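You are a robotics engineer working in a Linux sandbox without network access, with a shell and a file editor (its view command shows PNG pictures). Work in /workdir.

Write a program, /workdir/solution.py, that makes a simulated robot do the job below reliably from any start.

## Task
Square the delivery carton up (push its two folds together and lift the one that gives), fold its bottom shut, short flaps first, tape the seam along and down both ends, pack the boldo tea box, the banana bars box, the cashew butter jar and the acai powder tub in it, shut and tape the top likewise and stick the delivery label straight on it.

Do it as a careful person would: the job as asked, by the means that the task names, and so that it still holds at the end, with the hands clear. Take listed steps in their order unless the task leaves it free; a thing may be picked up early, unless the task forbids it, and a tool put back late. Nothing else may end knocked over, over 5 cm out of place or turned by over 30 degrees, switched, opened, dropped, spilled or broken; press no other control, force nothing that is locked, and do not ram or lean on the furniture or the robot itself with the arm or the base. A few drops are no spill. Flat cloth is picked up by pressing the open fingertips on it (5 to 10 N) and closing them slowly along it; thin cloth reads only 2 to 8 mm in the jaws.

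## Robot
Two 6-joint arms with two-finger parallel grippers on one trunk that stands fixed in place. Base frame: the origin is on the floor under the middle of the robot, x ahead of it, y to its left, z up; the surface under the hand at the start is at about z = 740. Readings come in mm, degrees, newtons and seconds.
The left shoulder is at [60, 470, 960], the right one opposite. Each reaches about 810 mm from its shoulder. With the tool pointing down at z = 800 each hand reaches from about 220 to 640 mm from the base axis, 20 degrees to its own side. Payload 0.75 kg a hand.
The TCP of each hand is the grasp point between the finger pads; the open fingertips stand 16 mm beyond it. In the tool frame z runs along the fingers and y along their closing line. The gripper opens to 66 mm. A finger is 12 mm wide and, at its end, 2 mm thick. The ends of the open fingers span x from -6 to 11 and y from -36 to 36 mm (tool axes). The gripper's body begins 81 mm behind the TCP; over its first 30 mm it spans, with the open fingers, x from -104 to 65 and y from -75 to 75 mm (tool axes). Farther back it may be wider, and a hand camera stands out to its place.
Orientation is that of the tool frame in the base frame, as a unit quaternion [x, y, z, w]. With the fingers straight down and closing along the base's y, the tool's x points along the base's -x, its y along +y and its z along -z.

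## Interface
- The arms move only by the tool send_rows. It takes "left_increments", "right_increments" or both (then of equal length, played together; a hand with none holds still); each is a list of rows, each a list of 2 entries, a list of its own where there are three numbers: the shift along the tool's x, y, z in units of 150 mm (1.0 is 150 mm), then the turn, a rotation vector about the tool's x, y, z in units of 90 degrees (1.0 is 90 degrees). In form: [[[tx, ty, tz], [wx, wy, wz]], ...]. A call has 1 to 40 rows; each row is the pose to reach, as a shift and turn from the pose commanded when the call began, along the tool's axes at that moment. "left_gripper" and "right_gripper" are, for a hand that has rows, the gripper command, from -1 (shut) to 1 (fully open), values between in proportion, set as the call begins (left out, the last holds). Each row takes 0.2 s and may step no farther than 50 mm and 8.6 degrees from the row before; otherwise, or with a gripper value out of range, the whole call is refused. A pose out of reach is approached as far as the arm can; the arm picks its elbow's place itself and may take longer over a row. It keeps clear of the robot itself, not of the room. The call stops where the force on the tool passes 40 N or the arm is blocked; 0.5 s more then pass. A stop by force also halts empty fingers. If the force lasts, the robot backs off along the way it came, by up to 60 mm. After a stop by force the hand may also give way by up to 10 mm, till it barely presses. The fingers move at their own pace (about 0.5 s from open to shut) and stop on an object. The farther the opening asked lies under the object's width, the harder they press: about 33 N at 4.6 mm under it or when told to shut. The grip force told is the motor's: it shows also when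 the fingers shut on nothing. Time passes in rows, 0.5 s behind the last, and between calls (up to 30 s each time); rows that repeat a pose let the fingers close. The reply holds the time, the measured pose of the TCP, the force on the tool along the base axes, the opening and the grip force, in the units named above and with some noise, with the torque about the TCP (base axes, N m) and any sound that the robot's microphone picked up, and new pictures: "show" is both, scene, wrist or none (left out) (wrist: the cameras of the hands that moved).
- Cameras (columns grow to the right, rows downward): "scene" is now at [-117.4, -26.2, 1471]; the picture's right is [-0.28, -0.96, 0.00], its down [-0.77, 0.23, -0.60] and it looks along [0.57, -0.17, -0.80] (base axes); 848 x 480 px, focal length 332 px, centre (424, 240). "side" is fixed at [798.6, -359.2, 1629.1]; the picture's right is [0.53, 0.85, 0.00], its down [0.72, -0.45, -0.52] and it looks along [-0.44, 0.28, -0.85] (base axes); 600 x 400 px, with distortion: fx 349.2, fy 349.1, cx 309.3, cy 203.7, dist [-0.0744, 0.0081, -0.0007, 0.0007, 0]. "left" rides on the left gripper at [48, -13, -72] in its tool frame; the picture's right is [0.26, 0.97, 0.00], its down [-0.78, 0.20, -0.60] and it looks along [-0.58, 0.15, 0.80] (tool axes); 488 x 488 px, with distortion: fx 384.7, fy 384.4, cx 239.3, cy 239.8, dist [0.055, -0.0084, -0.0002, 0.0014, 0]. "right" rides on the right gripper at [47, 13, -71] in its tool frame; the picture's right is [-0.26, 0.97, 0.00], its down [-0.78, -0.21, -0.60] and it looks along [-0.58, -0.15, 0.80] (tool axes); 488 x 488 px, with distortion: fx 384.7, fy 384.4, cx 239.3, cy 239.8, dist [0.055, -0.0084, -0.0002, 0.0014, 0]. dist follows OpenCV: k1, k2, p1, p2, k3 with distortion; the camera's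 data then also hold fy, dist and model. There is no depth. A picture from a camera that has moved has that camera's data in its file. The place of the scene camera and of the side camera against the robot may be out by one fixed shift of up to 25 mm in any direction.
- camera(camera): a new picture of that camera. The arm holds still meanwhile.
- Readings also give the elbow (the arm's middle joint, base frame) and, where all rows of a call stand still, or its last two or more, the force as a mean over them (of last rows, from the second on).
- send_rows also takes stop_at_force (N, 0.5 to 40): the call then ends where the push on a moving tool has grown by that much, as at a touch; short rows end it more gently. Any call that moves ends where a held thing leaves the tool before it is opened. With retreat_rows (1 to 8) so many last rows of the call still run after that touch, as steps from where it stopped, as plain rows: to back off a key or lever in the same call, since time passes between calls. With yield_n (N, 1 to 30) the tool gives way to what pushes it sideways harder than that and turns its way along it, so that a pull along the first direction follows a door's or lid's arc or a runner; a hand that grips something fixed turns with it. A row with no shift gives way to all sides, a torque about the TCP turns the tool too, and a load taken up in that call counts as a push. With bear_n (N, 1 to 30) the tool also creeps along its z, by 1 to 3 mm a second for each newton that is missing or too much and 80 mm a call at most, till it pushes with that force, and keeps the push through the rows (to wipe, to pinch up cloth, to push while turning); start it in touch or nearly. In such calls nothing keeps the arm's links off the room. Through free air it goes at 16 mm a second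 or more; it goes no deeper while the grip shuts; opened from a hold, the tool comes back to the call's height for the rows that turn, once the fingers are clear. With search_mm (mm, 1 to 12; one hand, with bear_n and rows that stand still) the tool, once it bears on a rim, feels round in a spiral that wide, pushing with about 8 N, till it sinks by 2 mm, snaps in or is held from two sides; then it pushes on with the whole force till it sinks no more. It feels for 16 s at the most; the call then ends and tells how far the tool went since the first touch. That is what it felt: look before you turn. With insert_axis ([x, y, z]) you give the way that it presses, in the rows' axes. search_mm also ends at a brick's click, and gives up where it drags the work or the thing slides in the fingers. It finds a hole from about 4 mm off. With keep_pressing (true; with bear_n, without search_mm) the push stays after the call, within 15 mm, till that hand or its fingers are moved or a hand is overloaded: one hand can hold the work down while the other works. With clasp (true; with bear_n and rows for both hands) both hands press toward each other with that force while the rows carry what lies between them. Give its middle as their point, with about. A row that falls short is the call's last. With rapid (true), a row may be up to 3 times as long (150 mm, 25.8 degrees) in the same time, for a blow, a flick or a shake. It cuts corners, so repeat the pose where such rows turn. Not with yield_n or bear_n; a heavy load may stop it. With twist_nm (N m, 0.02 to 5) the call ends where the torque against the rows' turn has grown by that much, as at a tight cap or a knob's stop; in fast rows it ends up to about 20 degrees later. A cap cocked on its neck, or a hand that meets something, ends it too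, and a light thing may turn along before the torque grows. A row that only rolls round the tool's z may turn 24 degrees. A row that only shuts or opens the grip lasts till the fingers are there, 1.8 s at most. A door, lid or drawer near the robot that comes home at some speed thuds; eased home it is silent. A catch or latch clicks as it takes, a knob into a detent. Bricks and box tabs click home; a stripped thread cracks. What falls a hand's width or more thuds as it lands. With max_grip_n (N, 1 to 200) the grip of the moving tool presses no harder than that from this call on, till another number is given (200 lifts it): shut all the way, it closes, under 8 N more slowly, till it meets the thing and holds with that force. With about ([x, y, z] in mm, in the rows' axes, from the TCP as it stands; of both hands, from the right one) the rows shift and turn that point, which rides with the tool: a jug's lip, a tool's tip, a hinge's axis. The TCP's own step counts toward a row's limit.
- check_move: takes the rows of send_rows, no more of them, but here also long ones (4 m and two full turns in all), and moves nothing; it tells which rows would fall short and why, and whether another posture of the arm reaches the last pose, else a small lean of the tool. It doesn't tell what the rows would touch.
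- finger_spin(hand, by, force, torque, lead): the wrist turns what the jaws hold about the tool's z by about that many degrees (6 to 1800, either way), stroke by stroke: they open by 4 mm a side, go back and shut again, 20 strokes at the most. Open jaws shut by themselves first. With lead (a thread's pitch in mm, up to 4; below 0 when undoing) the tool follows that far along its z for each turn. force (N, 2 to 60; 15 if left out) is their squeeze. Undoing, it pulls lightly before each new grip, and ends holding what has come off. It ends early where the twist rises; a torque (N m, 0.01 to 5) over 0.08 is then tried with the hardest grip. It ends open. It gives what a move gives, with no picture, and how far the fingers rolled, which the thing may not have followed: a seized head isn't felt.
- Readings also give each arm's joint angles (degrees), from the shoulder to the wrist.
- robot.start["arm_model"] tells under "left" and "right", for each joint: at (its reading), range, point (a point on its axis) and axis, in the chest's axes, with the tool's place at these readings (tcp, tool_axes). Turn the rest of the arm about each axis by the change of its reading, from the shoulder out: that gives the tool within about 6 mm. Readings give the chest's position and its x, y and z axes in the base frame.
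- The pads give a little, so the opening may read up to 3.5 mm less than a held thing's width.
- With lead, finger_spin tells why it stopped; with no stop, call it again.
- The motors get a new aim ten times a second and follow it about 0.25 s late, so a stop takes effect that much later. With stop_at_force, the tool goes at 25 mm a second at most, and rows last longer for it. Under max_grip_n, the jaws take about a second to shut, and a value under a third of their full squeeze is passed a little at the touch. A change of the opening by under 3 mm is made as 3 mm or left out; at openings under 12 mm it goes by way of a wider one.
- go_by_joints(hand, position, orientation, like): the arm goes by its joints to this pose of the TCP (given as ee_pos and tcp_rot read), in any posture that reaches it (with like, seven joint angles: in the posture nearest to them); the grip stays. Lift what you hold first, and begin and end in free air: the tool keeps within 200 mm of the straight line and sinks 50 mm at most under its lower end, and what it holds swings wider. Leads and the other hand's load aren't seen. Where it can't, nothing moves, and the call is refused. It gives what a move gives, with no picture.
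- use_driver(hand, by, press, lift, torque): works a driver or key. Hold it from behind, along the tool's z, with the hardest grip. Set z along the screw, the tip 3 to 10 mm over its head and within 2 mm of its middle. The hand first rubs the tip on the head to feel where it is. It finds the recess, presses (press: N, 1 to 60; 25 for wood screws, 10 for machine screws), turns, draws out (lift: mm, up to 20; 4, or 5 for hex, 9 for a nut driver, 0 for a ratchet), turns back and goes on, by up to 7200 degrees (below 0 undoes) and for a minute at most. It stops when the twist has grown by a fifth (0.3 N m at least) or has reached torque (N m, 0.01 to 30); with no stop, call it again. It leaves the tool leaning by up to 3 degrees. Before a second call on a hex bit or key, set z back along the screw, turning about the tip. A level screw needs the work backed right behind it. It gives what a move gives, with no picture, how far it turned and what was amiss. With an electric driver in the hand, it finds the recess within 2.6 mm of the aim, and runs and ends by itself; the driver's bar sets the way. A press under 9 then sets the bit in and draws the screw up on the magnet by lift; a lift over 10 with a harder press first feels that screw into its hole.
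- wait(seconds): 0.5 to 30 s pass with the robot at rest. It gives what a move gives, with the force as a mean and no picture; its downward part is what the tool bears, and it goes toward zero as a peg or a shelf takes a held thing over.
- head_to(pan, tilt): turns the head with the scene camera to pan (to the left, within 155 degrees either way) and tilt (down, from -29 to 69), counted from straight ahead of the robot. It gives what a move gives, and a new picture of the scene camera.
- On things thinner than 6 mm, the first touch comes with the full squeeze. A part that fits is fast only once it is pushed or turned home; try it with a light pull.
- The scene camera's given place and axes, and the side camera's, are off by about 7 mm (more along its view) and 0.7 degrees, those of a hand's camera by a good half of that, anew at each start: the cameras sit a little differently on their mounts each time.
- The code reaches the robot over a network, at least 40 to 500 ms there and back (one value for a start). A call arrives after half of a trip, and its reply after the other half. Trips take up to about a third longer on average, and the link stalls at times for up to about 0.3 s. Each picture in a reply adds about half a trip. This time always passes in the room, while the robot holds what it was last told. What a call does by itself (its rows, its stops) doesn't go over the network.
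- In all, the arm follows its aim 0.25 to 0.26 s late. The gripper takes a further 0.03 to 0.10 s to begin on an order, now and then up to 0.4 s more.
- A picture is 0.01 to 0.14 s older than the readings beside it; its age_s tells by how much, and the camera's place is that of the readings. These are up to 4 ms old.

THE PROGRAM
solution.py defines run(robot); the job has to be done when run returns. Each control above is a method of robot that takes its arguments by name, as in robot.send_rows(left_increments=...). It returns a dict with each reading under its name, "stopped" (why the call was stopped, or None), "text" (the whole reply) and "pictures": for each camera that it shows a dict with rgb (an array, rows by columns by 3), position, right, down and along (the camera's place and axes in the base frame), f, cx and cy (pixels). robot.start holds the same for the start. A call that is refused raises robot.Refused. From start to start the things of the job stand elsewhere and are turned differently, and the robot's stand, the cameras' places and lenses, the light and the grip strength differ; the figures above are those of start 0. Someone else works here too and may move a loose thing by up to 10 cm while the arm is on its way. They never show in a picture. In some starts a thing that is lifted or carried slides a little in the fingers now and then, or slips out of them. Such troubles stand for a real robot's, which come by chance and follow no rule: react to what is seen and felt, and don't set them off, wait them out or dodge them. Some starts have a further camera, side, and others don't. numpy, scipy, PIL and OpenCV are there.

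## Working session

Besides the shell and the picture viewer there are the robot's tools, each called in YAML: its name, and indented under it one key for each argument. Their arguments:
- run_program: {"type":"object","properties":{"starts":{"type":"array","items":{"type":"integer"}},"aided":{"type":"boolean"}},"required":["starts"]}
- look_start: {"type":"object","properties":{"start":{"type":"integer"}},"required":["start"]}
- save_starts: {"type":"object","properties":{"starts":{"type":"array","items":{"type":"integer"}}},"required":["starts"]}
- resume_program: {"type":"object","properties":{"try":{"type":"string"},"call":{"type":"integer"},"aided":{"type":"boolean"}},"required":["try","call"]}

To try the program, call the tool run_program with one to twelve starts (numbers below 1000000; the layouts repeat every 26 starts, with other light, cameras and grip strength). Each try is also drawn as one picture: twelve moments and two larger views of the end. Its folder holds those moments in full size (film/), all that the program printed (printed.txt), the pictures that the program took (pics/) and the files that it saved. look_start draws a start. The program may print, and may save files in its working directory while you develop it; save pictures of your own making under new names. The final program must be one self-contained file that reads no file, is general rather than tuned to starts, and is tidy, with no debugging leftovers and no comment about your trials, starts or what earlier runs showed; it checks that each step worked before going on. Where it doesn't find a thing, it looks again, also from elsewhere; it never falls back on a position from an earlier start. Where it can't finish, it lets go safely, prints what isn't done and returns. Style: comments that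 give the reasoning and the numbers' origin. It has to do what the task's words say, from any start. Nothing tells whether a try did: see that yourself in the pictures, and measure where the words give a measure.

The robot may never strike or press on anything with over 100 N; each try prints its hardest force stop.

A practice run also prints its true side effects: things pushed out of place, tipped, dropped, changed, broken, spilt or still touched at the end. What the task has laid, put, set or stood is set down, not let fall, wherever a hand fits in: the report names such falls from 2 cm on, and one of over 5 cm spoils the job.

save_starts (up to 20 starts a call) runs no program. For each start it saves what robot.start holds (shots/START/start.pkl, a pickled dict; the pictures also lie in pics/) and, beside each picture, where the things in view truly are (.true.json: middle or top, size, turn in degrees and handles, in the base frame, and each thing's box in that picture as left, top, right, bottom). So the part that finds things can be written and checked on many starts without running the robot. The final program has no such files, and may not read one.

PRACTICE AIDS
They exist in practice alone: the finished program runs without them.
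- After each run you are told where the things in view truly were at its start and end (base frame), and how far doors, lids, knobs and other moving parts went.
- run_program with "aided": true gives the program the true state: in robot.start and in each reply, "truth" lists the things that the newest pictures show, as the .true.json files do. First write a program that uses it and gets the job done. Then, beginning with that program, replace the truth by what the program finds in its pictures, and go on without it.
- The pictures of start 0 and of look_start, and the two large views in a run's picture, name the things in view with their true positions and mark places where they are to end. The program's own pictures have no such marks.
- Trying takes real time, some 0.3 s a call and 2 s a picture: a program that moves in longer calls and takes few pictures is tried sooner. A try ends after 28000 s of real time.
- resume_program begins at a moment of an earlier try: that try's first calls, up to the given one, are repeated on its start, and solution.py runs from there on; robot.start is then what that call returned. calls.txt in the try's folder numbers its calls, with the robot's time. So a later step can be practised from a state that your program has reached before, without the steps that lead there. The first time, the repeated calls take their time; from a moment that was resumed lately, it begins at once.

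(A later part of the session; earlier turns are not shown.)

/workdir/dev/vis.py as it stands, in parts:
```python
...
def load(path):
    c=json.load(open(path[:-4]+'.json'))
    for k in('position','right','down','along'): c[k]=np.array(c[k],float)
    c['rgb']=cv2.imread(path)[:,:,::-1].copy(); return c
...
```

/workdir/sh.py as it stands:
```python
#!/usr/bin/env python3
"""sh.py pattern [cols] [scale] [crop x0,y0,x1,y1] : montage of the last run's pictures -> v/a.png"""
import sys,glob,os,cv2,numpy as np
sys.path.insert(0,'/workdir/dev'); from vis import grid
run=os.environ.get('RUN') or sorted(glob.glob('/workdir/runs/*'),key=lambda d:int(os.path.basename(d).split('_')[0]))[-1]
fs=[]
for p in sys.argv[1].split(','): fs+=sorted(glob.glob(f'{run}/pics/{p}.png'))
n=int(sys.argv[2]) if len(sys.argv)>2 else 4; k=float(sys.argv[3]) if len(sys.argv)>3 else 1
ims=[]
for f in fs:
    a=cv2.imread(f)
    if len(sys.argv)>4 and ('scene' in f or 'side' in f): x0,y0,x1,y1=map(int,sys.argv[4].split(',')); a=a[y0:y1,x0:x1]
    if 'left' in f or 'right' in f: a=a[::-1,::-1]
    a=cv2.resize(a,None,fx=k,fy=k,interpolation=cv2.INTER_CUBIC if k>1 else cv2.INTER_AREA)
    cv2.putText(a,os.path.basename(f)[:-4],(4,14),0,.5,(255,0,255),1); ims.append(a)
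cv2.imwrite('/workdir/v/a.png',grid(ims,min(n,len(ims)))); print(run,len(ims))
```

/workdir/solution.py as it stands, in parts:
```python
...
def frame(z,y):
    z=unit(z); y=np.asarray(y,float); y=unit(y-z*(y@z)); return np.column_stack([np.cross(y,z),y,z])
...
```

```bash
cd /workdir; mkdir -p src; cat > src/10_geom.py <<'EOF'
import itertools

import cv2
import numpy as np
from scipy.optimize import least_squares
from scipy.spatial.transform import Rotation

# Millimetres and degrees throughout; a pose is (position, matrix of axes).
X, Y, Z = np.eye(3)
TABLE = 740.0
HANDS = ("left", "right")


class Trouble(Exception):
    """A step cannot be done, or its check shows that it did not work."""


def vec(*v):
    return np.array(v, float)


def norm(v):
    return float(np.linalg.norm(v))


def unit(v):
    return np.asarray(v, float) / norm(v)


def sin(a):
    return np.sin(np.radians(a))


def cos(a):
    return np.cos(np.radians(a))


def atan2(y, x):
    return np.degrees(np.arctan2(y, x))


def acos(c):
    return np.degrees(np.arccos(np.clip(c, -1, 1)))


def wrap(a, period=360):
    return (a + period / 2) % period - period / 2


def rot_x(a):
    c, s = cos(a), sin(a)
    return np.array([[1, 0, 0], [0, c, -s], [0, s, c]])


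def rot_y(a):
    c, s = cos(a), sin(a)
    return np.array([[c, 0, s], [0, 1, 0], [-s, 0, c]])


def rot_z(a):
    c, s = cos(a), sin(a)
    return np.array([[c, -s, 0], [s, c, 0], [0, 0, 1]])


def turn(v):
    """The matrix of a rotation vector."""
    return cv2.Rodrigues(np.radians(np.asarray(v, float)))[0]


def turn_of(R):
    """The rotation vector of a matrix."""
    return Rotation.from_matrix(R).as_rotvec(degrees=True)


def tool(z, y):
    """Tool axes with the fingers along z, closing as nearly along y as may be."""
    z = unit(z)
    y = unit(y - z * np.dot(y, z))
    return np.column_stack([np.cross(y, z), y, z])


def between(a, b, t):
    return a[0] + (b[0] - a[0]) * t, a[1] @ turn(turn_of(a[1].T @ b[1]) * t)


# ---------------------------------------------------------------- kinematics
# Link lengths and ranges as robot.start["arm_model"] gives them, without the
# fixed third joint. The left arm counts three of its joints the other way.
SHOULDER = {"left": vec(60, 470, 960), "right": vec(60, -470, 960)}
SENSE = {"left": vec(-1, 1, 1, -1, 1, -1), "right": np.ones(6)}
ELBOW, FOREARM, HAND = vec(60, 0, 300), 300.0, 199.7
LOWEST = vec(-175, -104, 2, -175, -105, -175) + 3
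HIGHEST = vec(175, 70, 178, 175, 126, 175) - 3
STRETCH = 598.0  # shoulder to wrist at most; the straight arm measures 606
TIP = 16.0       # the fingertips' stand beyond the TCP


def chain(hand, q):
    """The TCP's pose, and each joint's axis with a point on it."""
    q = q * SENSE[hand]
    waist = rot_z(q[0])
    upper = waist @ rot_y(q[1])
    fore = upper @ rot_y(q[2] - 90)
    rolled = fore @ rot_x(q[3])
    bent = rolled @ rot_y(q[4])
    shoulder = SHOULDER[hand]
    elbow = shoulder + upper @ ELBOW
    wrist = elbow + fore[:, 0] * FOREARM
    axes = np.array([Z, waist[:, 1], waist[:, 1], fore[:, 0], rolled[:, 1], bent[:, 0]])
    pose = wrist + bent[:, 0] * HAND, bent @ rot_x(q[5]) @ rot_y(90)
    return pose, axes * SENSE[hand][:, None], np.array([shoulder, shoulder, elbow, wrist, wrist, wrist])


def forward(hand, q):
    return chain(hand, q)[0]


def postures(hand, pose):
    """The two sets of joint angles for a pose (wrist bent either way), limits aside."""
    p, R = pose
    d = p - R[:, 2] * HAND - SHOULDER[hand]
    far, upper = norm(d), norm(ELBOW)
    if not 100 < far < STRETCH:
        return []
    crank = atan2(ELBOW[0], ELBOW[2])
    waist = atan2(d[1], d[0])
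    lift = atan2(np.hypot(d[0], d[1]), d[2]) - crank \
        - acos((upper ** 2 + far ** 2 - FOREARM ** 2) / (2 * upper * far))
    elbow = 180 + crank - acos((upper ** 2 + FOREARM ** 2 - far ** 2) / (2 * upper * FOREARM))
    M = (rot_z(waist) @ rot_y(lift + elbow - 90)).T @ R @ rot_y(-90)
    return [vec(waist, lift, elbow, atan2(s * M[1, 0], -s * M[2, 0]), s * acos(M[0, 0]),
                atan2(s * M[0, 1], s * M[0, 2])) * SENSE[hand] for s in (1, -1)]


def in_range(q):
    return bool(np.all(q >= LOWEST) and np.all(q <= HIGHEST))


def follow(hand, pose, q):
    """The joint angles for a pose that lie next to q, or None where there are none."""
    near = [q + wrap(other - q) for other in postures(hand, pose)]
    best = min(near, key=lambda other: np.abs(other - q).sum(), default=None)
    return best if best is not None and in_range(best) else None


def weight_torques(hand, q, load):
    """Gravity's torque on each joint (N m), with rough link masses and a load (kg) at the TCP."""
    (p, R), axes, points = chain(hand, q)
    torques = np.zeros(6)
    for mass, at, joints in ((0.85, points[2], 2), (0.6, points[3], 3),
                             (0.7, p - 100 * R[:, 2], 6), (load, p, 6)):
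        arms = np.cross(at - points[:joints], -Z)
        torques[:joints] += mass * 9.81e-3 * (arms * axes[:joints]).sum(1)
    return torques


EOF
cat > src/20_rig.py <<'EOF'
# -------------------------------------------------------------------- motion
# How the soft joints miss their aim, fitted to aimed and read joint angles:
# degrees per N m of weight, and the lag by friction, which grows with the
# weight at the shoulder.
SAG = vec(0, 0.16, 0.08, 0.65, 0.27, 0)
LAG = vec(0.14, 0.14, 0.42, 0.25, 0.28, 0.2)
LAG_PER_NM = vec(0, 0.095, 0, 0, 0, 0)
ROW_MM, ROW_DEG, ROW_JOINT = 42.0, 7.0, 12.0  # a row's limits, less room for that correction
WIDE = 66.0


class Arm:
    """One arm's aim, and the command that brings the soft joints there."""

    def __init__(self, hand):
        self.hand = hand
        self.zero = np.zeros(6)  # true joint angles less their readings
        self.way = np.zeros(6)   # which way each joint last moved
        self.trim = np.zeros(6)  # what settling has added to the aim
        self.load = 0.0
        self.q = None            # the joint angles aimed at
        self.sent = None         # the pose that the robot holds as commanded

    @property
    def aim(self):
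        return forward(self.hand, self.q)

    def command(self, q):
        self.way = np.clip(self.way + (q - self.q) / 0.2, -1, 1)
        self.q = q
        torques = weight_torques(self.hand, q, self.load)
        lag = (LAG + LAG_PER_NM * np.abs(torques)) * self.way
        return q + self.trim - self.zero - SAG * torques + lag


class Rig:
    """The robot, moved by true poses in the base frame."""

    def __init__(self, robot):
        self.robot = robot
        self.now = robot.start
        self.arms = {hand: Arm(hand) for hand in HANDS}
        self.heard = []

    def call(self, name, **arguments):
        reply = getattr(self.robot, name)(**arguments)
        if "time_s" in reply:
            self.now = reply
        return reply

    def read_joints(self, hand):
        return np.delete(vec(*self.now[hand + "_joint angles"]), 2)

    def read_pose(self, hand):
        return vec(*self.now[hand + "_ee_pos"]), Rotation.from_quat(self.now[hand + "_tcp_rot"]).as_matrix()

    def joints(self, hand):
        return self.read_joints(hand) + self.arms[hand].zero

    def pose(self, hand):
        """Where the TCP truly is. The read pose is finer than the rounded joint angles."""
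        (p, R), (p0, R0) = forward(hand, self.joints(hand)), forward(hand, self.read_joints(hand))
        read = self.read_pose(hand)
        return read[0] + p - p0, R @ R0.T @ read[1]

    def miss(self, hand):
        return self.pose(hand)[0] - self.arms[hand].aim[0]

    def opening(self, hand):
        return self.now[hand + "_opening"]

    def swing(self, hand, q):
        """Go to a posture by the robot's own joint move, which also crosses a straight wrist."""
        arm = self.arms[hand]
        if arm.q is None:
            arm.q = self.joints(hand)
        before = arm.q, arm.way, arm.trim
        arm.trim = np.zeros(6)
        command = arm.command(q)
        p, R = forward(hand, command)
        try:
            reply = self.call("go_by_joints", hand=hand, position=p.tolist(),
                              orientation=Rotation.from_matrix(R).as_quat().tolist(),
                              like=np.insert(command, 2, 0).tolist())
        except self.robot.Refused as why:
            arm.q, arm.way, arm.trim = before
            raise Trouble(f"the {hand} arm refuses a joint move: {why}")
        arm.sent = p, R
        if reply["stopped"]:
            self.lose_track([hand], reply["stopped"])

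    def lose_track(self, hands, why):
        for hand in hands:
            arm = self.arms[hand]
            arm.q, arm.sent, arm.trim = self.joints(hand), self.read_pose(hand), np.zeros(6)
        raise Trouble(f"a move was stopped: {why}")

    def play(self, tracks, grip=None, **options):
        """Send tracks of joint angles, a row each; grip gives openings in mm by hand."""
        length = len(next(iter(tracks.values())))
        for first in range(0, length, 40):
            arguments = dict(options)
            if first + 40 < length:
                arguments.pop("show", None)
            for hand, track in tracks.items():
                arm = self.arms[hand]
                p0, R0 = arm.sent
                poses = [forward(hand, arm.command(q)) for q in track[first:first + 40]]
                arguments[hand + "_increments"] = [
                    [(R0.T @ (p - p0) / 150).tolist(), (turn_of(R0.T @ R) / 90).tolist()] for p, R in poses]
                arm.sent = poses[-1]
                if grip and hand in grip and not first:
                    arguments[hand + "_gripper"] = float(2 * grip[hand] / WIDE - 1)
            reply = self.call("send_rows", **arguments)
            if reply["stopped"]:
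                self.lose_track(tracks, reply["stopped"])
        return reply

    def tracks(self, ways, pace=ROW_MM, start=None):
        """Joint angles along straight lines through each hand's poses, the hands in step."""
        q = {hand: (start or {}).get(hand, self.arms[hand].q) for hand in ways}
        tracks = {hand: [] for hand in ways}
        for leg in range(len(next(iter(ways.values())))):
            ends = {hand: (forward(hand, q[hand]), ways[hand][leg]) for hand in ways}
            mm = pace[leg] if np.ndim(pace) else pace
            rows = max(max(norm(b[0] - a[0]) / mm, norm(turn_of(a[1].T @ b[1])) / ROW_DEG)
                       for a, b in ends.values())
            step = 1 / max(1, np.ceil(rows - 1e-6))
            done = 0.0
            while done < 1 - 1e-6:
                # Near a straight wrist the forearm spins fast, so the row is cut down.
                for share in (1, 0.5, 0.25, 0.12):
                    t = min(1.0, done + step * share)
                    new = {hand: follow(hand, between(*ends[hand], t), q[hand]) for hand in ways}
                    if all(new[hand] is not None and np.abs(new[hand] - q[hand]).max() < ROW_JOINT
                           for hand in ways):
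                        break
                else:
                    raise Trouble("out of reach: " + ", ".join(
                        f"{hand} {ends[hand][1][0].round()} from {q[hand].round()}" for hand in ways))
                q, done = new, t
                for hand in ways:
                    tracks[hand].append(q[hand])
        return tracks

    def move(self, pace=ROW_MM, rest=0, grip=None, **rest_of):
        """Move left= and right= through a pose or a list of poses; pace is mm a row, or one a leg."""
        ways = {hand: rest_of.pop(hand) for hand in HANDS if hand in rest_of}
        ways = {hand: way if isinstance(way, list) else [way] for hand, way in ways.items()}
        tracks = self.tracks(ways, pace)
        return self.play({hand: track + track[-1:] * rest for hand, track in tracks.items()}, grip, **rest_of)

    def go(self, hand, way, opening=None, **options):
        return self.move(grip=None if opening is None else {hand: opening}, **{hand: way}, **options)

    def grip(self, rows=3, force=200, **openings):
        """Set openings. The rows give a late gripper time: 0.5 s to begin and 0.5 s to shut."""
        return self.play({hand: [self.arms[hand].q] * rows for hand in openings}, openings, max_grip_n=force)

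    def glide(self, goals, grip=None, **options):
        """Move to postures along straight lines in joint space."""
        goals = dict(goals)
        for hand, q in list(goals.items()):
            if q[4] * self.arms[hand].q[4] < 0:
                self.swing(hand, q)
        rows = 1
        for hand, q in goals.items():
            q0 = self.arms[hand].q
            poses = [forward(hand, q0 + (q - q0) * t) for t in np.linspace(0, 1, 11)]
            rows = max(rows, np.abs(q - q0).max() / ROW_JOINT, *(
                10 * max(norm(b[0] - a[0]) / ROW_MM, norm(turn_of(a[1].T @ b[1])) / ROW_DEG)
                for a, b in zip(poses, poses[1:])))
        # A half step first: the first row also carries the change of the friction's sign.
        rows = int(np.ceil(rows + 0.5))
        shares = (np.arange(rows) + 0.5) / (rows - 0.5)
        return self.play({hand: [self.arms[hand].q + (q - self.arms[hand].q) * t for t in shares]
                          for hand, q in goals.items()}, grip, **options)

    def settle(self, *hands, within=1.5):
        """Correct what the joints still miss their aim by. Only for a hand in free air."""
        for _ in range(2):
            off = [hand for hand in hands if norm(self.miss(hand)) > within]
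            if not off:
                return
            for hand in off:
                arm = self.arms[hand]
                error = np.clip(arm.q - self.joints(hand), -1.5, 1.5)
                error[np.abs(error) < 0.12] = 0
                arm.trim = arm.trim + error
                arm.way = np.where(error != 0, np.sign(error), arm.way)
            self.play({hand: [self.arms[hand].q] for hand in off})


EOF
cat > dev/dbg.py <<'EOF'


# ================= development only
import os,pickle,signal,sys,threading,time,base64,zlib,traceback
np.set_printoptions(precision=1, suppress=True, linewidth=170)
def watchdog(seconds):
    def bite():
        threading.Event().wait(seconds); log('WATCHDOG'); os._exit(3)
    threading.Thread(target=bite,daemon=True).start(); signal.alarm(int(seconds)+30)
T0=time.time()
def log(*a):
    with open('log.txt','a') as f: print(*a,file=f)
TRUTH={}
def tsum(r,tag=''):
    T={t['name'].replace('delivery carton','C').strip():t for t in r.get('truth') or []}
    s='  TRUE '+str(tag)+' '
    if 'C inside' in T: s+='in%s y%s '%(T['C inside']['top'],T['C inside']['yaw'])
    if 'C' in T: s+='C%s y%s tilt%s '%(T['C']['centre'],T['C']['yaw'],T['C']['tilt'])
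    for w in('left','right'):
        if 'C %s wall'%w in T: s+='W=%d '%(T['C %s wall'%w]['now']); break
    for e in('bottom','top'):
        s+=e[0].upper()+':'+','.join(w[0]+(str(int(T['C %s %s flap'%(w,e)]['now'])) if 'C %s %s flap'%(w,e) in T else '?') for w in('left','right','front','back'))+' '
    log(s.replace('.0','')); return T
CALLS=[0]
_call=Rig.call
def call(self,name,**a):
    r=_call(self,name,**a); CALLS[0]+=1
    odd=[l for l in r['text'].split('\n') if not l.startswith(('left_','right_','time_s','chest','head pan','taken','left joints allow','right joints allow'))]
    if odd or r['stopped']: log('  !',CALLS[0],name,odd,r['stopped'])
    for t in r.get('truth') or []: TRUTH[t['name']]=t
    return r
Rig.call=call
def rep(rig,*hands,tag=''):
    for h in hands:
        p,R=rig.pose(h)
        log(' ',tag,h[0].upper(),'#%d t%.0f'%(CALLS[0],rig.now['time_s']),'p',p,'miss',rig.miss(h),turn_of(R@rig.arms[h].aim[1].T),'F',vec(*rig.now[h+'_ft_force']).round(),'q',rig.joints(h).round().astype(int),'o',rig.opening(h))
def save(name,rig,**more):
    pickle.dump(dict(calls=CALLS[0],arms={h:a.__dict__ for h,a in rig.arms.items()},more=more,truth=TRUTH),open('ck_%s.pkl'%name,'wb')); log('== checkpoint',name,'call',CALLS[0],'t',rig.now['time_s'],'real',round(time.time()-T0))
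def begin(robot,limit=900):
    watchdog(limit); rig=Rig(robot); more={}
    for t in robot.start.get('truth') or []: TRUTH[t['name']]=t
    if 'RESUME' in globals():
        d=pickle.loads(zlib.decompress(base64.b64decode(RESUME))); CALLS[0]=d['calls']; more=d['more']; TRUTH.update(d['truth'])
        for h in HANDS: rig.arms[h].__dict__.update(d['arms'][h])
    else:
        rig.arms['left'].zero=vec(0.45,0.07,0.29,-1.91,0.44,-0.3); rig.arms['right'].zero=vec(-0.29,0.12,0,1.63,0.19,-0.5)
        for h in HANDS: rig.swing(h,rig.joints(h)+vec(0,-2,-2,0,4,0))
    return rig,more
def best(hand,pose,near):
    Q=[q for q in postures(hand,pose) if in_range(q)]
    if not Q: raise Trouble('no posture %s %s %s'%(hand,pose[0],postures(hand,pose)))
    return min(Q,key=lambda q:np.abs(q-near).sum())
def to(rig,grip=None,**poses):
    o={k:poses.pop(k) for k in list(poses) if k not in HANDS}
    return rig.glide({h:best(h,p,rig.arms[h].q) for h,p in poses.items()},grip,**o)
def tip(p,R): return p-R[:,2]*TIP,R
EOF
cat > mk.sh <<'EOF'
#!/bin/sh
# mk.sh experiment.py [checkpoint.pkl]
cd /workdir; cat src/*.py dev/dbg.py $1 > solution.py
if [ -n "$2" ]; then python3 -c "
import base64,zlib,pickletools,re
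b=open('$2','rb').read(); open('solution.py','a').write('\nRESUME=%r\n'%base64.b64encode(zlib.compress(b)))"; grep "checkpoint $(basename $2 .pkl | cut -c4-) " $(dirname $2)/log.txt; fi
python3 -m py_compile solution.py
EOF
cat > pr.sh <<'EOF'
#!/bin/sh
cat $(ls -d /workdir/runs/* | sort -V | tail -1)/log.txt
EOF
cat > dev/e4.py <<'EOF'
def run(robot):
    rig,_=begin(robot)
    R=tool(-Z,rot_z(-15)@Y)
    to(rig,left=(vec(415,50,860),R),right=tip(vec(380,-265,800),tool(-Z,Y))); rep(rig,*HANDS)
    rig.settle('left'); rep(rig,'left')
    rig.go('left',(vec(415,50,768),R),pace=25); rep(rig,'left')
    rig.grip(left=0,force=15,rows=5); rep(rig,'left')
    rig.go('left',[(vec(415,50,870),R),(vec(430,300,870),R),(vec(430,300,769),R)]); rep(rig,'left')
    rig.grip(left=66); rig.go('left',(vec(430,300,880),R)); rep(rig,'left')
    D=tool(-Z,Y)
    for z in(765,752,748,744,740):
        rig.go('right',tip(vec(380,-265,z),D),pace=15); rep(rig,'right',tag=z)
    rig.go('right',tip(vec(380,-125,738),rot_z(2)@D),pace=15,show='scene'); rep(rig,'right'); tsum(rig.now)
    rig.go('right',tip(vec(380,-125,850),D),show='scene'); tsum(rig.now); log(TRUTH['delivery carton left wall'],TRUTH['delivery carton back wall'])
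    save('drag',rig)
    w=TRUTH['delivery carton left wall']; a=vec(*w['pivot']); b=vec(*TRUTH['delivery carton back wall']['pivot']); e=unit((b-a)*[1,1,0]); C=a-e*40; C[2]=740
    RL=tool(e*sin(42)-Z*cos(42),Y); RR=tool(-e*sin(42)-Z*cos(42),Y)
    L=lambda s,z:tip(C+e*s+Z*z,RL); Rr=lambda s,z:tip(C+e*s+Z*z,RR)
    to(rig,left=L(-125,100),right=Rr(275,100),grip=dict(left=0,right=0))
    for z in(10,3,0,-3):
        rig.move(left=L(-125,z),right=Rr(275,z),pace=20); rep(rig,*HANDS,tag=z)
    rig.move(left=L(-112,1),right=Rr(262,1),pace=5,show='both'); rep(rig,*HANDS); tsum(rig.now)
    save('touch',rig,C=C,e=e)
    rig.move(left=L(-107,1),right=Rr(257,1),pace=3,show='both'); rep(rig,*HANDS); tsum(rig.now)
    for a in(5,10,20,35,50,70,90):
        r=143; rig.move(left=L(-107,1),right=Rr(110+r*cos(a),1+r*sin(a)),pace=8,show='scene'); rep(rig,*HANDS); tsum(rig.now,a)
    save('sq90',rig,C=C,e=e)
    rig.move(left=L(-125,10),right=Rr(220,160),pace=10,show='scene'); tsum(rig.now)
    rig.call('wait',seconds=10); tsum(rig.call('camera',camera='side'))
EOF
./mk.sh dev/e4.py
```

```text
(no output)
```

run_program:
  starts: [0]
  aided: true

```text
start 0: the program crashed; ended at 10 s after 8 calls; force stops 0; side effects: ord bars is still touched; picture: runs/007_start0/film.png
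truly, at the start (base frame, mm): boldo tea box middle [259.0, 185.0, 770.0], turned 67.0 degrees; delivery carton inside top [339.0, -188.0, 818.0], turned -92.0 degrees; banana bars box middle [415.0, 50.0, 761.0], turned -15.0 degrees; cashew butter jar middle [389.0, 217.0, 773.0], turned 52.0 degrees; acai powder tub middle [558.0, -55.0, 777.0], turned 93.0 degrees; delivery label middle [535.0, 95.0, 815.0], turned -87.0 degrees; label feeder middle [561.0, 96.0, 777.0], turned -87.0 degrees; delivery carton back wall middle [379.0, -339.0, 751.0], turned to 178.0 degrees (shut 90.0, open 0.0); delivery carton back top flap middle [467.0, -342.0, 751.0], turned to 0.0 degrees (shut 90.0, open 0.0); delivery carton back bottom flap middle [290.0, -336.0, 751.0], turned to 0.0 degrees (shut 90.0, open 0.0); delivery carton left bottom flap middle [300.0, -152.0, 748.0], turned to 0.0 degrees (shut 90.0, open 0.0); delivery carton left wall middle [385.0, -154.0, 748.0], turned to 2.0 degrees (shut 90.0, open 0.0); delivery carton front top flap middle [472.0, -193.0, 742.0], turned to 0.0 degrees (shut 90.0, open 0.0); delivery carton front bottom flap middle [295.0, -187.0, 742.0], turned to 0.0 degrees (shut 90.0, open 0.0); delivery carton left top flap middle [470.0, -157.0, 748.0], turned to 0.0 degrees (shut 90.0, open 0.0); leaflet middle [736.0, -259.0, 873.0], turned -87.0 degrees
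truly, at the end (base frame, mm): boldo tea box middle [259.0, 185.0, 770.0], turned 67.0 degrees; delivery carton inside top [339.0, -188.0, 818.0], turned -92.0 degrees; banana bars box middle [415.0, 51.0, 761.0], turned -15.0 degrees; cashew butter jar middle [389.0, 217.0, 773.0], turned 52.0 degrees; acai powder tub middle [558.0, -55.0, 777.0], turned 93.0 degrees; delivery label middle [535.0, 95.0, 815.0], turned -87.0 degrees; delivery carton back wall middle [379.0, -339.0, 751.0], turned to 178.0 degrees (shut 90.0, open 0.0); delivery carton back top flap middle [467.0, -342.0, 751.0], turned to 0.0 degrees (shut 90.0, open 0.0); delivery carton left wall middle [385.0, -154.0, 748.0], turned to 2.0 degrees (shut 90.0, open 0.0); delivery carton back bottom flap middle [290.0, -336.0, 751.0], turned to 0.0 degrees (shut 90.0, open 0.0); delivery carton front top flap middle [472.0, -193.0, 742.0], turned to 0.0 degrees (shut 90.0, open 0.0); delivery carton front bottom flap middle [295.0, -187.0, 742.0], turned to 0.0 degrees (shut 90.0, open 0.0); label feeder middle [561.0, 96.0, 777.0], turned -87.0 degrees; delivery carton left top flap middle [470.0, -157.0, 748.0], turned to 0.0 degrees (shut 90.0, open 0.0); delivery carton left bottom flap middle [300.0, -152.0, 748.0], turned to 0.0 degrees (shut 90.0, open 0.0); green tape gun middle [471.0, -591.0, 769.0], turned 13.0 degrees
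truly, parts that move: delivery carton back wall turns from 90 (shut) to 0 (open) degrees: 178 at the start, 178 to 178 on the way, 178 at the end; delivery carton back top flap turns from 90 (shut) to 0 (open) degrees: 0 at the start, 0 to 0 on the way, 0 at the end; delivery carton back bottom flap turns from 90 (shut) to 0 (open) degrees: 0 at the start, 0 to 0 on the way, 0 at the end; delivery carton left bottom flap turns from 90 (shut) to 0 (open) degrees: 0 at the start, 0 to 0 on the way, 0 at the end; delivery carton left wall turns from 90 (shut) to 0 (open) degrees: 2 at the start, 2 to 2 on the way, 2 at the end; delivery carton front top flap turns from 90 (shut) to 0 (open) degrees: 0 at the start, 0 to 0 on the way, 0 at the end; delivery carton front bottom flap turns from 90 (shut) to 0 (open) degrees: 0 at the start, 0 to 0 on the way, 0 at the end; delivery carton left top flap turns from 90 (shut) to 0 (open) degrees: 0 at the start, 0 to 0 on the way, 0 at the end
Traceback (most recent call last):
  File "solution.py", line 413, in run
    rig.go('left',[(vec(415,50,870),R),(vec(430,300,870),R),(vec(430,300,769),R)]); rep(rig,'left')
    ~~~~~~^^^^^^^^^^^^^^^^^^^^^^^^^^^^^^^^^^^^^^^^^^^^^^^^^^^^^^^^^^^^^^^^^^^^^^^^
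  File "solution.py", line 310, in go
    return self.move(grip=None if opening is None else {hand: opening}, **{hand: way}, **options)
           ~~~~~~~~~^^^^^^^^^^^^^^^^^^^^^^^^^^^^^^^^^^^^^^^^^^^^^^^^^^^^^^^^^^^^^^^^^^^^^^^^^^^^^
  File "solution.py", line 307, in move
    return self.play({hand: track + track[-1:] * rest for hand, track in tracks.items()}, grip, **rest_of)
           ~~~~~~~~~^^^^^^^^^^^^^^^^^^^^^^^^^^^^^^^^^^^^^^^^^^^^^^^^^^^^^^^^^^^^^^^^^^^^^^^^^^^^^^^^^^^^^^
  File "solution.py", line 270, in play
    reply = self.call("send_rows", **arguments)
  File "solution.py", line 376, in call
    r=_call(self,name,**a); CALLS[0]+=1
  File "solution.py", line 202, in call
    reply = getattr(self.robot, name)(**arguments)
Refused: row 1 steps farther than a row can; nothing moved
```

```bash
cd /workdir; ./pr.sh | cut -c1-140; ./sh.py '*scene' 4 1.2 240,120,580,330
```

```text
   L #3 t4 p [415.9  51.7 860.5] miss [0.9 1.7 0.5] [-0.1  0.3  0.3] F [-9. 11.  1.] q [50 46 57  0 78 35] o 66.0
   R #3 t4 p [ 380.9 -265.1  815. ] miss [ 0.9 -0.1 -1. ] [0.  0.1 0. ] F [1. 1. 3.] q [ 33  21 112   0  47  32] o 66.0
   L #5 t6 p [414.1  52.4 861.3] miss [-0.9  2.4  1.3] [ 0.4 -0.   0.3] F [ 12. -15.  -1.] q [50 46 57  0 77 35] o 66.0
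   L #6 t7 p [415.5  51.7 769.2] miss [0.5 1.7 1.2] [ 0.2 -0.4  0.3] F [ 1. -1.  4.] q [50 53 61  0 66 35] o 66.0
   L #7 t10 p [414.9  52.8 765.2] miss [-0.1  2.8 -2.8] [ 0.7 -0.1  0.2] F [ 1. -1.  2.] q [50 53 61 -1 66 35] o 44.0
/workdir/runs/007_start0 1
```

View /workdir/v/a.png

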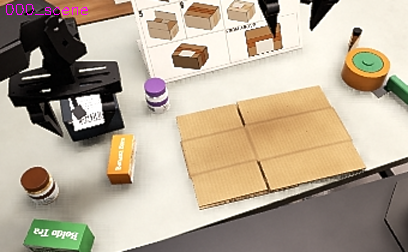

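```bash
cd /workdir; python3 - <<'EOF'
s=open('src/20_rig.py').read()
a=s.index('        length = len(next(iter(tracks.values())))'); b=s.index('                arguments[hand + "_increments"]')
s=s[:a]+'''        rows = {hand: [self.arms[hand].sent] for hand in tracks}
        for step in zip(*tracks.values()):
            legs = [(rows[hand][-1], forward(hand, self.arms[hand].command(q))) for hand, q in zip(tracks, step)]
            # Where friction changes its sign the command jumps, and the row may have to be split.
            parts = 1 + int(max(max(norm(b[0] - a[0]) / 49.5, norm(turn_of(a[1].T @ b[1])) / 8.4) for a, b in legs))
            for hand, (a, b) in zip(tracks, legs):
                rows[hand] += [between(a, b, (k + 1) / parts) for k in range(parts)]
        length = len(next(iter(rows.values()))) - 1
        for first in range(0, length, 40):
            arguments = dict(options)
            if first + 40 < length:
                arguments.pop("show", None)
            for hand in tracks:
                arm = self.arms[hand]
                (p0, R0), *poses = rows[hand][first:first + 41]
'''+s[b:]
s=s.replace('''        self.q = q
        torques''','''        self.trim = self.trim * np.exp(-np.abs(q - self.q).max() / 60)  # it holds for one posture only
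        self.q = q
        torques''')
s=s.replace("42.0, 7.0, 12.0","45.0, 7.6, 14.0")
open('src/20_rig.py','w').write(s)
s=open('mk.sh').read().replace("cat src/*.py dev/dbg.py $1 > solution.py","cat src/*.py dev/dbg.py $1 dev/tail.py > solution.py"); open('mk.sh','w').write(s)
EOF
cat > dev/tail.py <<'EOF'

_run=run
def run(robot):
    try: _run(robot)
    except Exception: log(''.join(traceback.format_exc().splitlines(True)[-14:]))
    log('END calls',CALLS[0],'real',round(time.time()-T0))
EOF
./mk.sh dev/e4.py
```

```text
(no output)
```

run_program:
  starts: [0]
  aided: true

```text
start 0: the program ran to its end; ended at 11 s after 7 calls; force stops 0; side effects: banana bars box was let fall 4 cm into its place; picture: runs/008_start0/film.png
truly, at the start (base frame, mm): boldo tea box middle [259.0, 185.0, 770.0], turned 67.0 degrees; delivery carton inside top [339.0, -188.0, 818.0], turned -92.0 degrees; banana bars box middle [415.0, 50.0, 761.0], turned -15.0 degrees; cashew butter jar middle [389.0, 217.0, 773.0], turned 52.0 degrees; acai powder tub middle [558.0, -55.0, 777.0], turned 93.0 degrees; delivery label middle [535.0, 95.0, 815.0], turned -87.0 degrees; label feeder middle [561.0, 96.0, 777.0], turned -87.0 degrees; delivery carton back wall middle [379.0, -339.0, 751.0], turned to 178.0 degrees (shut 90.0, open 0.0); delivery carton back top flap middle [467.0, -342.0, 751.0], turned to 0.0 degrees (shut 90.0, open 0.0); delivery carton back bottom flap middle [290.0, -336.0, 751.0], turned to 0.0 degrees (shut 90.0, open 0.0); delivery carton left bottom flap middle [300.0, -152.0, 748.0], turned to 0.0 degrees (shut 90.0, open 0.0); delivery carton left wall middle [385.0, -154.0, 748.0], turned to 2.0 degrees (shut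 90.0, open 0.0); delivery carton front top flap middle [472.0, -193.0, 742.0], turned to 0.0 degrees (shut 90.0, open 0.0); delivery carton front bottom flap middle [295.0, -187.0, 742.0], turned to 0.0 degrees (shut 90.0, open 0.0); delivery carton left top flap middle [470.0, -157.0, 748.0], turned to 0.0 degrees (shut 90.0, open 0.0); leaflet middle [736.0, -259.0, 873.0], turned -87.0 degrees
truly, at the end (base frame, mm): boldo tea box middle [259.0, 185.0, 770.0], turned 67.0 degrees; delivery carton inside top [339.0, -188.0, 818.0], turned -92.0 degrees; banana bars box middle [415.0, 45.0, 761.0], turned -20.0 degrees; cashew butter jar middle [389.0, 217.0, 773.0], turned 52.0 degrees; acai powder tub middle [558.0, -55.0, 777.0], turned 93.0 degrees; delivery label middle [535.0, 95.0, 815.0], turned -87.0 degrees; delivery carton back wall middle [379.0, -339.0, 751.0], turned to 178.0 degrees (shut 90.0, open 0.0); delivery carton back top flap middle [467.0, -342.0, 751.0], turned to 0.0 degrees (shut 90.0, open 0.0); delivery carton back bottom flap middle [290.0, -336.0, 751.0], turned to 0.0 degrees (shut 90.0, open 0.0); delivery carton left wall middle [385.0, -154.0, 748.0], turned to 2.0 degrees (shut 90.0, open 0.0); delivery carton front top flap middle [472.0, -193.0, 742.0], turned to 0.0 degrees (shut 90.0, open 0.0); delivery carton front bottom flap middle [295.0, -187.0, 742.0], turned to 0.0 degrees (shut 90.0, open 0.0); delivery carton left top flap middle [470.0, -157.0, 748.0], turned to 0.0 degrees (shut 90.0, open 0.0); delivery carton left bottom flap middle [300.0, -152.0, 748.0], turned to 0.0 degrees (shut 90.0, open 0.0); label feeder middle [561.0, 96.0, 777.0], turned -87.0 degrees; green tape gun middle [471.0, -591.0, 769.0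], turned 13.0 degrees
truly, parts that move: delivery carton back wall turns from 90 (shut) to 0 (open) degrees: 178 at the start, 178 to 178 on the way, 178 at the end; delivery carton back top flap turns from 90 (shut) to 0 (open) degrees: 0 at the start, 0 to 0 on the way, 0 at the end; delivery carton back bottom flap turns from 90 (shut) to 0 (open) degrees: 0 at the start, 0 to 0 on the way, 0 at the end; delivery carton left bottom flap turns from 90 (shut) to 0 (open) degrees: 0 at the start, 0 to 0 on the way, 0 at the end; delivery carton left wall turns from 90 (shut) to 0 (open) degrees: 2 at the start, 2 to 2 on the way, 2 at the end; delivery carton front top flap turns from 90 (shut) to 0 (open) degrees: 0 at the start, 0 to 0 on the way, 0 at the end; delivery carton front bottom flap turns from 90 (shut) to 0 (open) degrees: 0 at the start, 0 to 0 on the way, 0 at the end; delivery carton left top flap turns from 90 (shut) to 0 (open) degrees: 0 at the start, 0 to 0 on the way, 0 at the end
```

```bash
cd /workdir; ./pr.sh | cut -c1-140 | tail -n +6; ./sh.py '*scene' 4 1.2 240,120,580,330
```

```text
  ! 7 send_rows ['stopped in row 6 (left hand): the held thing left the tool; the commanded pose is now the measured one'] stopped in row 6 
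    rig.go('left',[(vec(415,50,870),R),(vec(430,300,870),R),(vec(430,300,769),R)]); rep(rig,'left')
    ~~~~~~^^^^^^^^^^^^^^^^^^^^^^^^^^^^^^^^^^^^^^^^^^^^^^^^^^^^^^^^^^^^^^^^^^^^^^^^
  File "solution.py", line 317, in go
    return self.move(grip=None if opening is None else {hand: opening}, **{hand: way}, **options)
           ~~~~~~~~~^^^^^^^^^^^^^^^^^^^^^^^^^^^^^^^^^^^^^^^^^^^^^^^^^^^^^^^^^^^^^^^^^^^^^^^^^^^^^
  File "solution.py", line 314, in move
    return self.play({hand: track + track[-1:] * rest for hand, track in tracks.items()}, grip, **rest_of)
           ~~~~~~~~~^^^^^^^^^^^^^^^^^^^^^^^^^^^^^^^^^^^^^^^^^^^^^^^^^^^^^^^^^^^^^^^^^^^^^^^^^^^^^^^^^^^^^^
  File "solution.py", line 279, in play
    self.lose_track(tracks, reply["stopped"])
    ~~~~~~~~~~~~~~~^^^^^^^^^^^^^^^^^^^^^^^^^^
  File "solution.py", line 253, in lose_track
    raise Trouble(f"a move was stopped: {why}")
<run_path>.Trouble: a move was stopped: stopped in row 6 (left hand): the held thing left the tool; the commanded pose is now the measured o

END calls 7 real 19
/workdir/runs/008_start0 1
```

View /workdir/v/a.png

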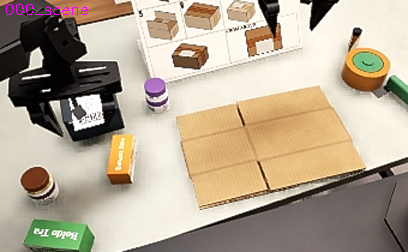

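```bash
cd /workdir; sed -i 's/force=15,rows=5/force=24,rows=7/; s/vec(415,50,768)/vec(415,50,764)/; s/vec(430,300,769)/vec(430,300,765)/' dev/e4.py; ./mk.sh dev/e4.py
```

```text
(no output)
```

run_program:
  starts: [0]
  aided: true

```text
start 0: the program ran to its end; ended at 21 s after 15 calls; force stops 1, the hardest at 40 N; side effects: ord carton back is still touched; picture: runs/009_start0/film.png
truly, at the start (base frame, mm): boldo tea box middle [259.0, 185.0, 770.0], turned 67.0 degrees; delivery carton inside top [339.0, -188.0, 818.0], turned -92.0 degrees; banana bars box middle [415.0, 50.0, 761.0], turned -15.0 degrees; cashew butter jar middle [389.0, 217.0, 773.0], turned 52.0 degrees; acai powder tub middle [558.0, -55.0, 777.0], turned 93.0 degrees; delivery label middle [535.0, 95.0, 815.0], turned -87.0 degrees; label feeder middle [561.0, 96.0, 777.0], turned -87.0 degrees; delivery carton back wall middle [379.0, -339.0, 751.0], turned to 178.0 degrees (shut 90.0, open 0.0); delivery carton back top flap middle [467.0, -342.0, 751.0], turned to 0.0 degrees (shut 90.0, open 0.0); delivery carton back bottom flap middle [290.0, -336.0, 751.0], turned to 0.0 degrees (shut 90.0, open 0.0); delivery carton left bottom flap middle [300.0, -152.0, 748.0], turned to 0.0 degrees (shut 90.0, open 0.0); delivery carton left wall middle [385.0, -154.0, 748.0], turned to 2.0 degrees (shut 90.0, open 0.0); delivery carton front top flap middle [472.0, -193.0, 742.0], turned to 0.0 degrees (shut 90.0, open 0.0); delivery carton front bottom flap middle [295.0, -187.0, 742.0], turned to 0.0 degrees (shut 90.0, open 0.0); delivery carton left top flap middle [470.0, -157.0, 748.0], turned to 0.0 degrees (shut 90.0, open 0.0); leaflet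 middle [736.0, -259.0, 873.0], turned -87.0 degrees
truly, at the end (base frame, mm): boldo tea box middle [259.0, 185.0, 770.0], turned 67.0 degrees; delivery carton inside top [344.0, -182.0, 818.0], turned -92.0 degrees; banana bars box middle [428.0, 300.0, 761.0], turned -14.0 degrees; cashew butter jar middle [389.0, 217.0, 773.0], turned 52.0 degrees; acai powder tub middle [558.0, -55.0, 777.0], turned 93.0 degrees; delivery label middle [535.0, 95.0, 815.0], turned -87.0 degrees; delivery carton back wall middle [383.0, -334.0, 751.0], turned to 178.0 degrees (shut 90.0, open 0.0); delivery carton back top flap middle [471.0, -337.0, 751.0], turned to 0.0 degrees (shut 90.0, open 0.0); delivery carton left wall middle [390.0, -149.0, 748.0], turned to 2.0 degrees (shut 90.0, open 0.0); delivery carton back bottom flap middle [294.0, -330.0, 751.0], turned to 0.0 degrees (shut 90.0, open 0.0); delivery carton front top flap middle [477.0, -187.0, 742.0], turned to 0.0 degrees (shut 90.0, open 0.0); delivery carton front bottom flap middle [300.0, -180.0, 742.0], turned to 0.0 degrees (shut 90.0, open 0.0); delivery carton left top flap middle [475.0, -152.0, 748.0], turned to 0.0 degrees (shut 90.0, open 0.0); delivery carton left bottom flap middle [305.0, -145.0, 748.0], turned to 0.0 degrees (shut 90.0, open 0.0); label feeder middle [561.0, 96.0, 777.0], turned -87.0 degrees; green tape gun middle [471.0, -591.0, 769.0], turned 13.0 degrees
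truly, parts that move: delivery carton back wall turns from 90 (shut) to 0 (open) degrees: 178 at the start, 178 to 178 on the way, 178 at the end; delivery carton back top flap turns from 90 (shut) to 0 (open) degrees: 0 at the start, 0 to 0 on the way, 0 at the end; delivery carton back bottom flap turns from 90 (shut) to 0 (open) degrees: 0 at the start, 0 to 0 on the way, 0 at the end; delivery carton left bottom flap turns from 90 (shut) to 0 (open) degrees: 0 at the start, 0 to 0 on the way, 0 at the end; delivery carton left wall turns from 90 (shut) to 0 (open) degrees: 2 at the start, 2 to 2 on the way, 2 at the end; delivery carton front top flap turns from 90 (shut) to 0 (open) degrees: 0 at the start, 0 to 0 on the way, 0 at the end; delivery carton front bottom flap turns from 90 (shut) to 0 (open) degrees: 0 at the start, 0 to 0 on the way, 0 at the end; delivery carton left top flap turns from 90 (shut) to 0 (open) degrees: 0 at the start, 0 to 0 on the way, 0 at the end
```

```bash
cd /workdir; ./pr.sh | cut -c1-140 | tail -n +5; ./sh.py '*scene' 4 1.2 240,120,580,330
```

```text
   L #6 t9 p [416.1  51.9 760.8] miss [ 1.1  1.9 -3.2] [ 0.   0.1 -0.2] F [-1.  1.  3.] q [50 54 61  0 65 34] o 43.9
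   L #7 t12 p [428.7 300.9 764.6] miss [-1.3  0.9 -0.4] [-0.1  0.5  0.3] F [ 2. -0.  2.] q [ 24  31 107   0  43   9] o 43.8
   L #9 t15 p [430.1 300.  880.7] miss [0.1 0.  0.7] [-0.  -0.1  0.3] F [ 3.  0. -6.] q [ 25  17 102   0  60  10] o 65.8
  765 R #10 t16 p [ 381.  -265.4  780.8] miss [ 1.  -0.4 -0.2] [-0.1  0.   0.1] F [2. 1. 4.] q [ 33  25 113   0  42  32] o 66.0
  752 R #11 t17 p [ 380.9 -265.2  767.9] miss [ 0.9 -0.2 -0.1] [-0.1  0.  -0.1] F [1. 2. 6.] q [ 33  27 113   0  40  33] o 65.9
  748 R #12 t18 p [ 381.1 -265.2  767.8] miss [ 1.1 -0.2  3.8] [-0.1  0.  -0.1] F [-4. -3. 16.] q [ 33  27 113   0  39  33] o 65.8
  744 R #13 t19 p [ 381.3 -265.1  767.7] miss [ 1.3 -0.1  7.7] [-0.1 -0.2 -0. ] F [-3. -2. 27.] q [ 33  27 113   0  39  33] o 65.8
  740 R #14 t20 p [ 381.6 -265.1  767.4] miss [ 1.6 -0.1 11.4] [-0.1 -0.3 -0.1] F [-7. -5. 36.] q [ 33  27 113   0  39  33] o 65.8
  ! 15 send_rows ['stops so far: 1, the hardest at 40 N', 'stopped in row 3 (right hand): the force on the tool passed its limit at 40 N (th
    rig.go('right',tip(vec(380,-125,738),rot_z(2)@D),pace=15,show='scene'); rep(rig,'right'); tsum(rig.now)
    ~~~~~~^^^^^^^^^^^^^^^^^^^^^^^^^^^^^^^^^^^^^^^^^^^^^^^^^^^^^^^^^^^^^^^^
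  File "solution.py", line 317, in go
    return self.move(grip=None if opening is None else {hand: opening}, **{hand: way}, **options)
           ~~~~~~~~~^^^^^^^^^^^^^^^^^^^^^^^^^^^^^^^^^^^^^^^^^^^^^^^^^^^^^^^^^^^^^^^^^^^^^^^^^^^^^
  File "solution.py", line 314, in move
    return self.play({hand: track + track[-1:] * rest for hand, track in tracks.items()}, grip, **rest_of)
           ~~~~~~~~~^^^^^^^^^^^^^^^^^^^^^^^^^^^^^^^^^^^^^^^^^^^^^^^^^^^^^^^^^^^^^^^^^^^^^^^^^^^^^^^^^^^^^^
  File "solution.py", line 279, in play
    self.lose_track(tracks, reply["stopped"])
    ~~~~~~~~~~~~~~~^^^^^^^^^^^^^^^^^^^^^^^^^^
  File "solution.py", line 253, in lose_track
    raise Trouble(f"a move was stopped: {why}")
<run_path>.Trouble: a move was stopped: stopped in row 3 (right hand): the force on the tool passed its limit at 40 N (the readings are from

END calls 15 real 43
/workdir/runs/009_start0 2
```

```bash
cd /workdir; cat > dev/fit3.py <<'EOF'
exec(open('/workdir/src/10_geom.py').read())
import pickle
np.set_printoptions(precision=3,suppress=True)
log=pickle.load(open('data/cal0.pkl','rb'))
for H in HANDS:
    D=[]
    for h,qc,r in log:
        if h!=H: continue
        q=np.delete(vec(*r[h+'_joint angles']),2); (p,R),ax,pt=chain(h,q)
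        t=((np.cross(p-pt,r[h+'_ft_force'])*1e-3+r[h+'_moment'])*ax).sum(1)
        D.append((q-qc,t,weight_torques(h,q,0)))
    D=np.array(D)
    for j in range(6):
        A=np.c_[np.ones(len(D)),D[:,1,j],D[:,2,j]]; c=np.linalg.lstsq(A,D[:,0,j],rcond=1e-6)[0]; print(H,j,c,(A@c-D[:,0,j]).std().round(3),'tau sd',D[:,1,j].std().round(2))
EOF
python3 dev/fit3.py
```

```text
left 0 [0.031 0.026 0.   ] 0.131 tau sd 0.91
left 1 [0.658 0.42  0.025] 0.47 tau sd 1.1
left 2 [-0.689  0.177  0.269] 0.186 tau sd 2.0
left 3 [-0.097  0.024  0.675] 0.332 tau sd 0.37
left 4 [ 0.111 -0.088  0.835] 0.244 tau sd 1.32
left 5 [-0.008  1.357 -0.   ] 0.322 tau sd 0.06
right 0 [0.013 0.026 0.   ] 0.183 tau sd 0.89
right 1 [ 1.62   0.337 -0.143] 0.408 tau sd 1.2
right 2 [-0.687  0.197  0.29 ] 0.176 tau sd 2.19
right 3 [0.038 0.029 1.141] 0.288 tau sd 0.45
right 4 [ 0.083 -0.087  0.397] 0.246 tau sd 1.33
right 5 [-0.019 -0.759 -0.   ] 0.295 tau sd 0.05
```

```bash
cd /workdir; python3 - <<'EOF'
s=open('src/20_rig.py').read()
s=s.replace('''ROW_MM, ROW_DEG''','''GIVE = vec(0.45, 0.13, 0.13, 0.4, 0.6, 0)  # degrees per N m, from pressing on a table
ROW_MM, ROW_DEG''',1)
s=s.replace('''        self.load = 0.0
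''','''        self.load = 0.0          # kg in the hand
        self.push = np.zeros(3)  # N that the tool is to press with
''')
s=s.replace('''        return q + self.trim - self.zero - SAG * torques + lag
''','''        (p, _), axes, points = chain(self.hand, q)
        press = GIVE * (np.cross(p - points, self.push) * axes).sum(1) / 1000
        return q + self.trim - self.zero - SAG * torques + lag + press
''')
s=s.replace('''    def play(self, tracks, grip=None, **options):
        """Send tracks of joint angles, a row each; grip gives openings in mm by hand."""
''','''    def play(self, tracks, grip=None, push=None, **options):
        """Send tracks of joint angles, a row each. By hand: grip, openings in mm; push, forces in N."""
        for hand in tracks:
            self.arms[hand].push = (push or {}).get(hand, np.zeros(3))
''')
s=s.replace('''    def go(self, hand, way, opening=None, **options):
        return self.move(grip=None if opening is None else {hand: opening}, **{hand: way}, **options)''','''    def go(self, hand, way, opening=None, push=None, **options):
        return self.move(grip=None if opening is None else {hand: opening},
                         push=None if push is None else {hand: push}, **{hand: way}, **options)''')
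s=s.replace('''        arm.trim = np.zeros(6)
        command''','''        arm.trim, arm.push = np.zeros(6), np.zeros(3)
        command''')
open('src/20_rig.py','w').write(s)
s=open('dev/e4.py').read()
a=s.index('    for z in(765'); b=s.index("    rig.go('right',tip(vec(380,-125,850)")
s=s[:a]+'''    rig.go('right',tip(vec(380,-265,752),D),pace=15,push=-8*Z); rep(rig,'right')
    rig.go('right',tip(vec(380,-125,752),rot_z(2)@D),pace=15,push=-8*Z); rep(rig,'right')
'''+s[b:]
s=s.replace("for z in(10,3,0,-3)","for z in(10,2,-2)")
open('dev/e4.py','w').write(s)
EOF
sed -i 's/splitlines(True)\[-14:\]/splitlines(True)[-1:]+[l for l in traceback.format_exc().splitlines(True) if "File" in l][-5:]/' dev/tail.py; ./mk.sh dev/e4.py
```

```text
(no output)
```

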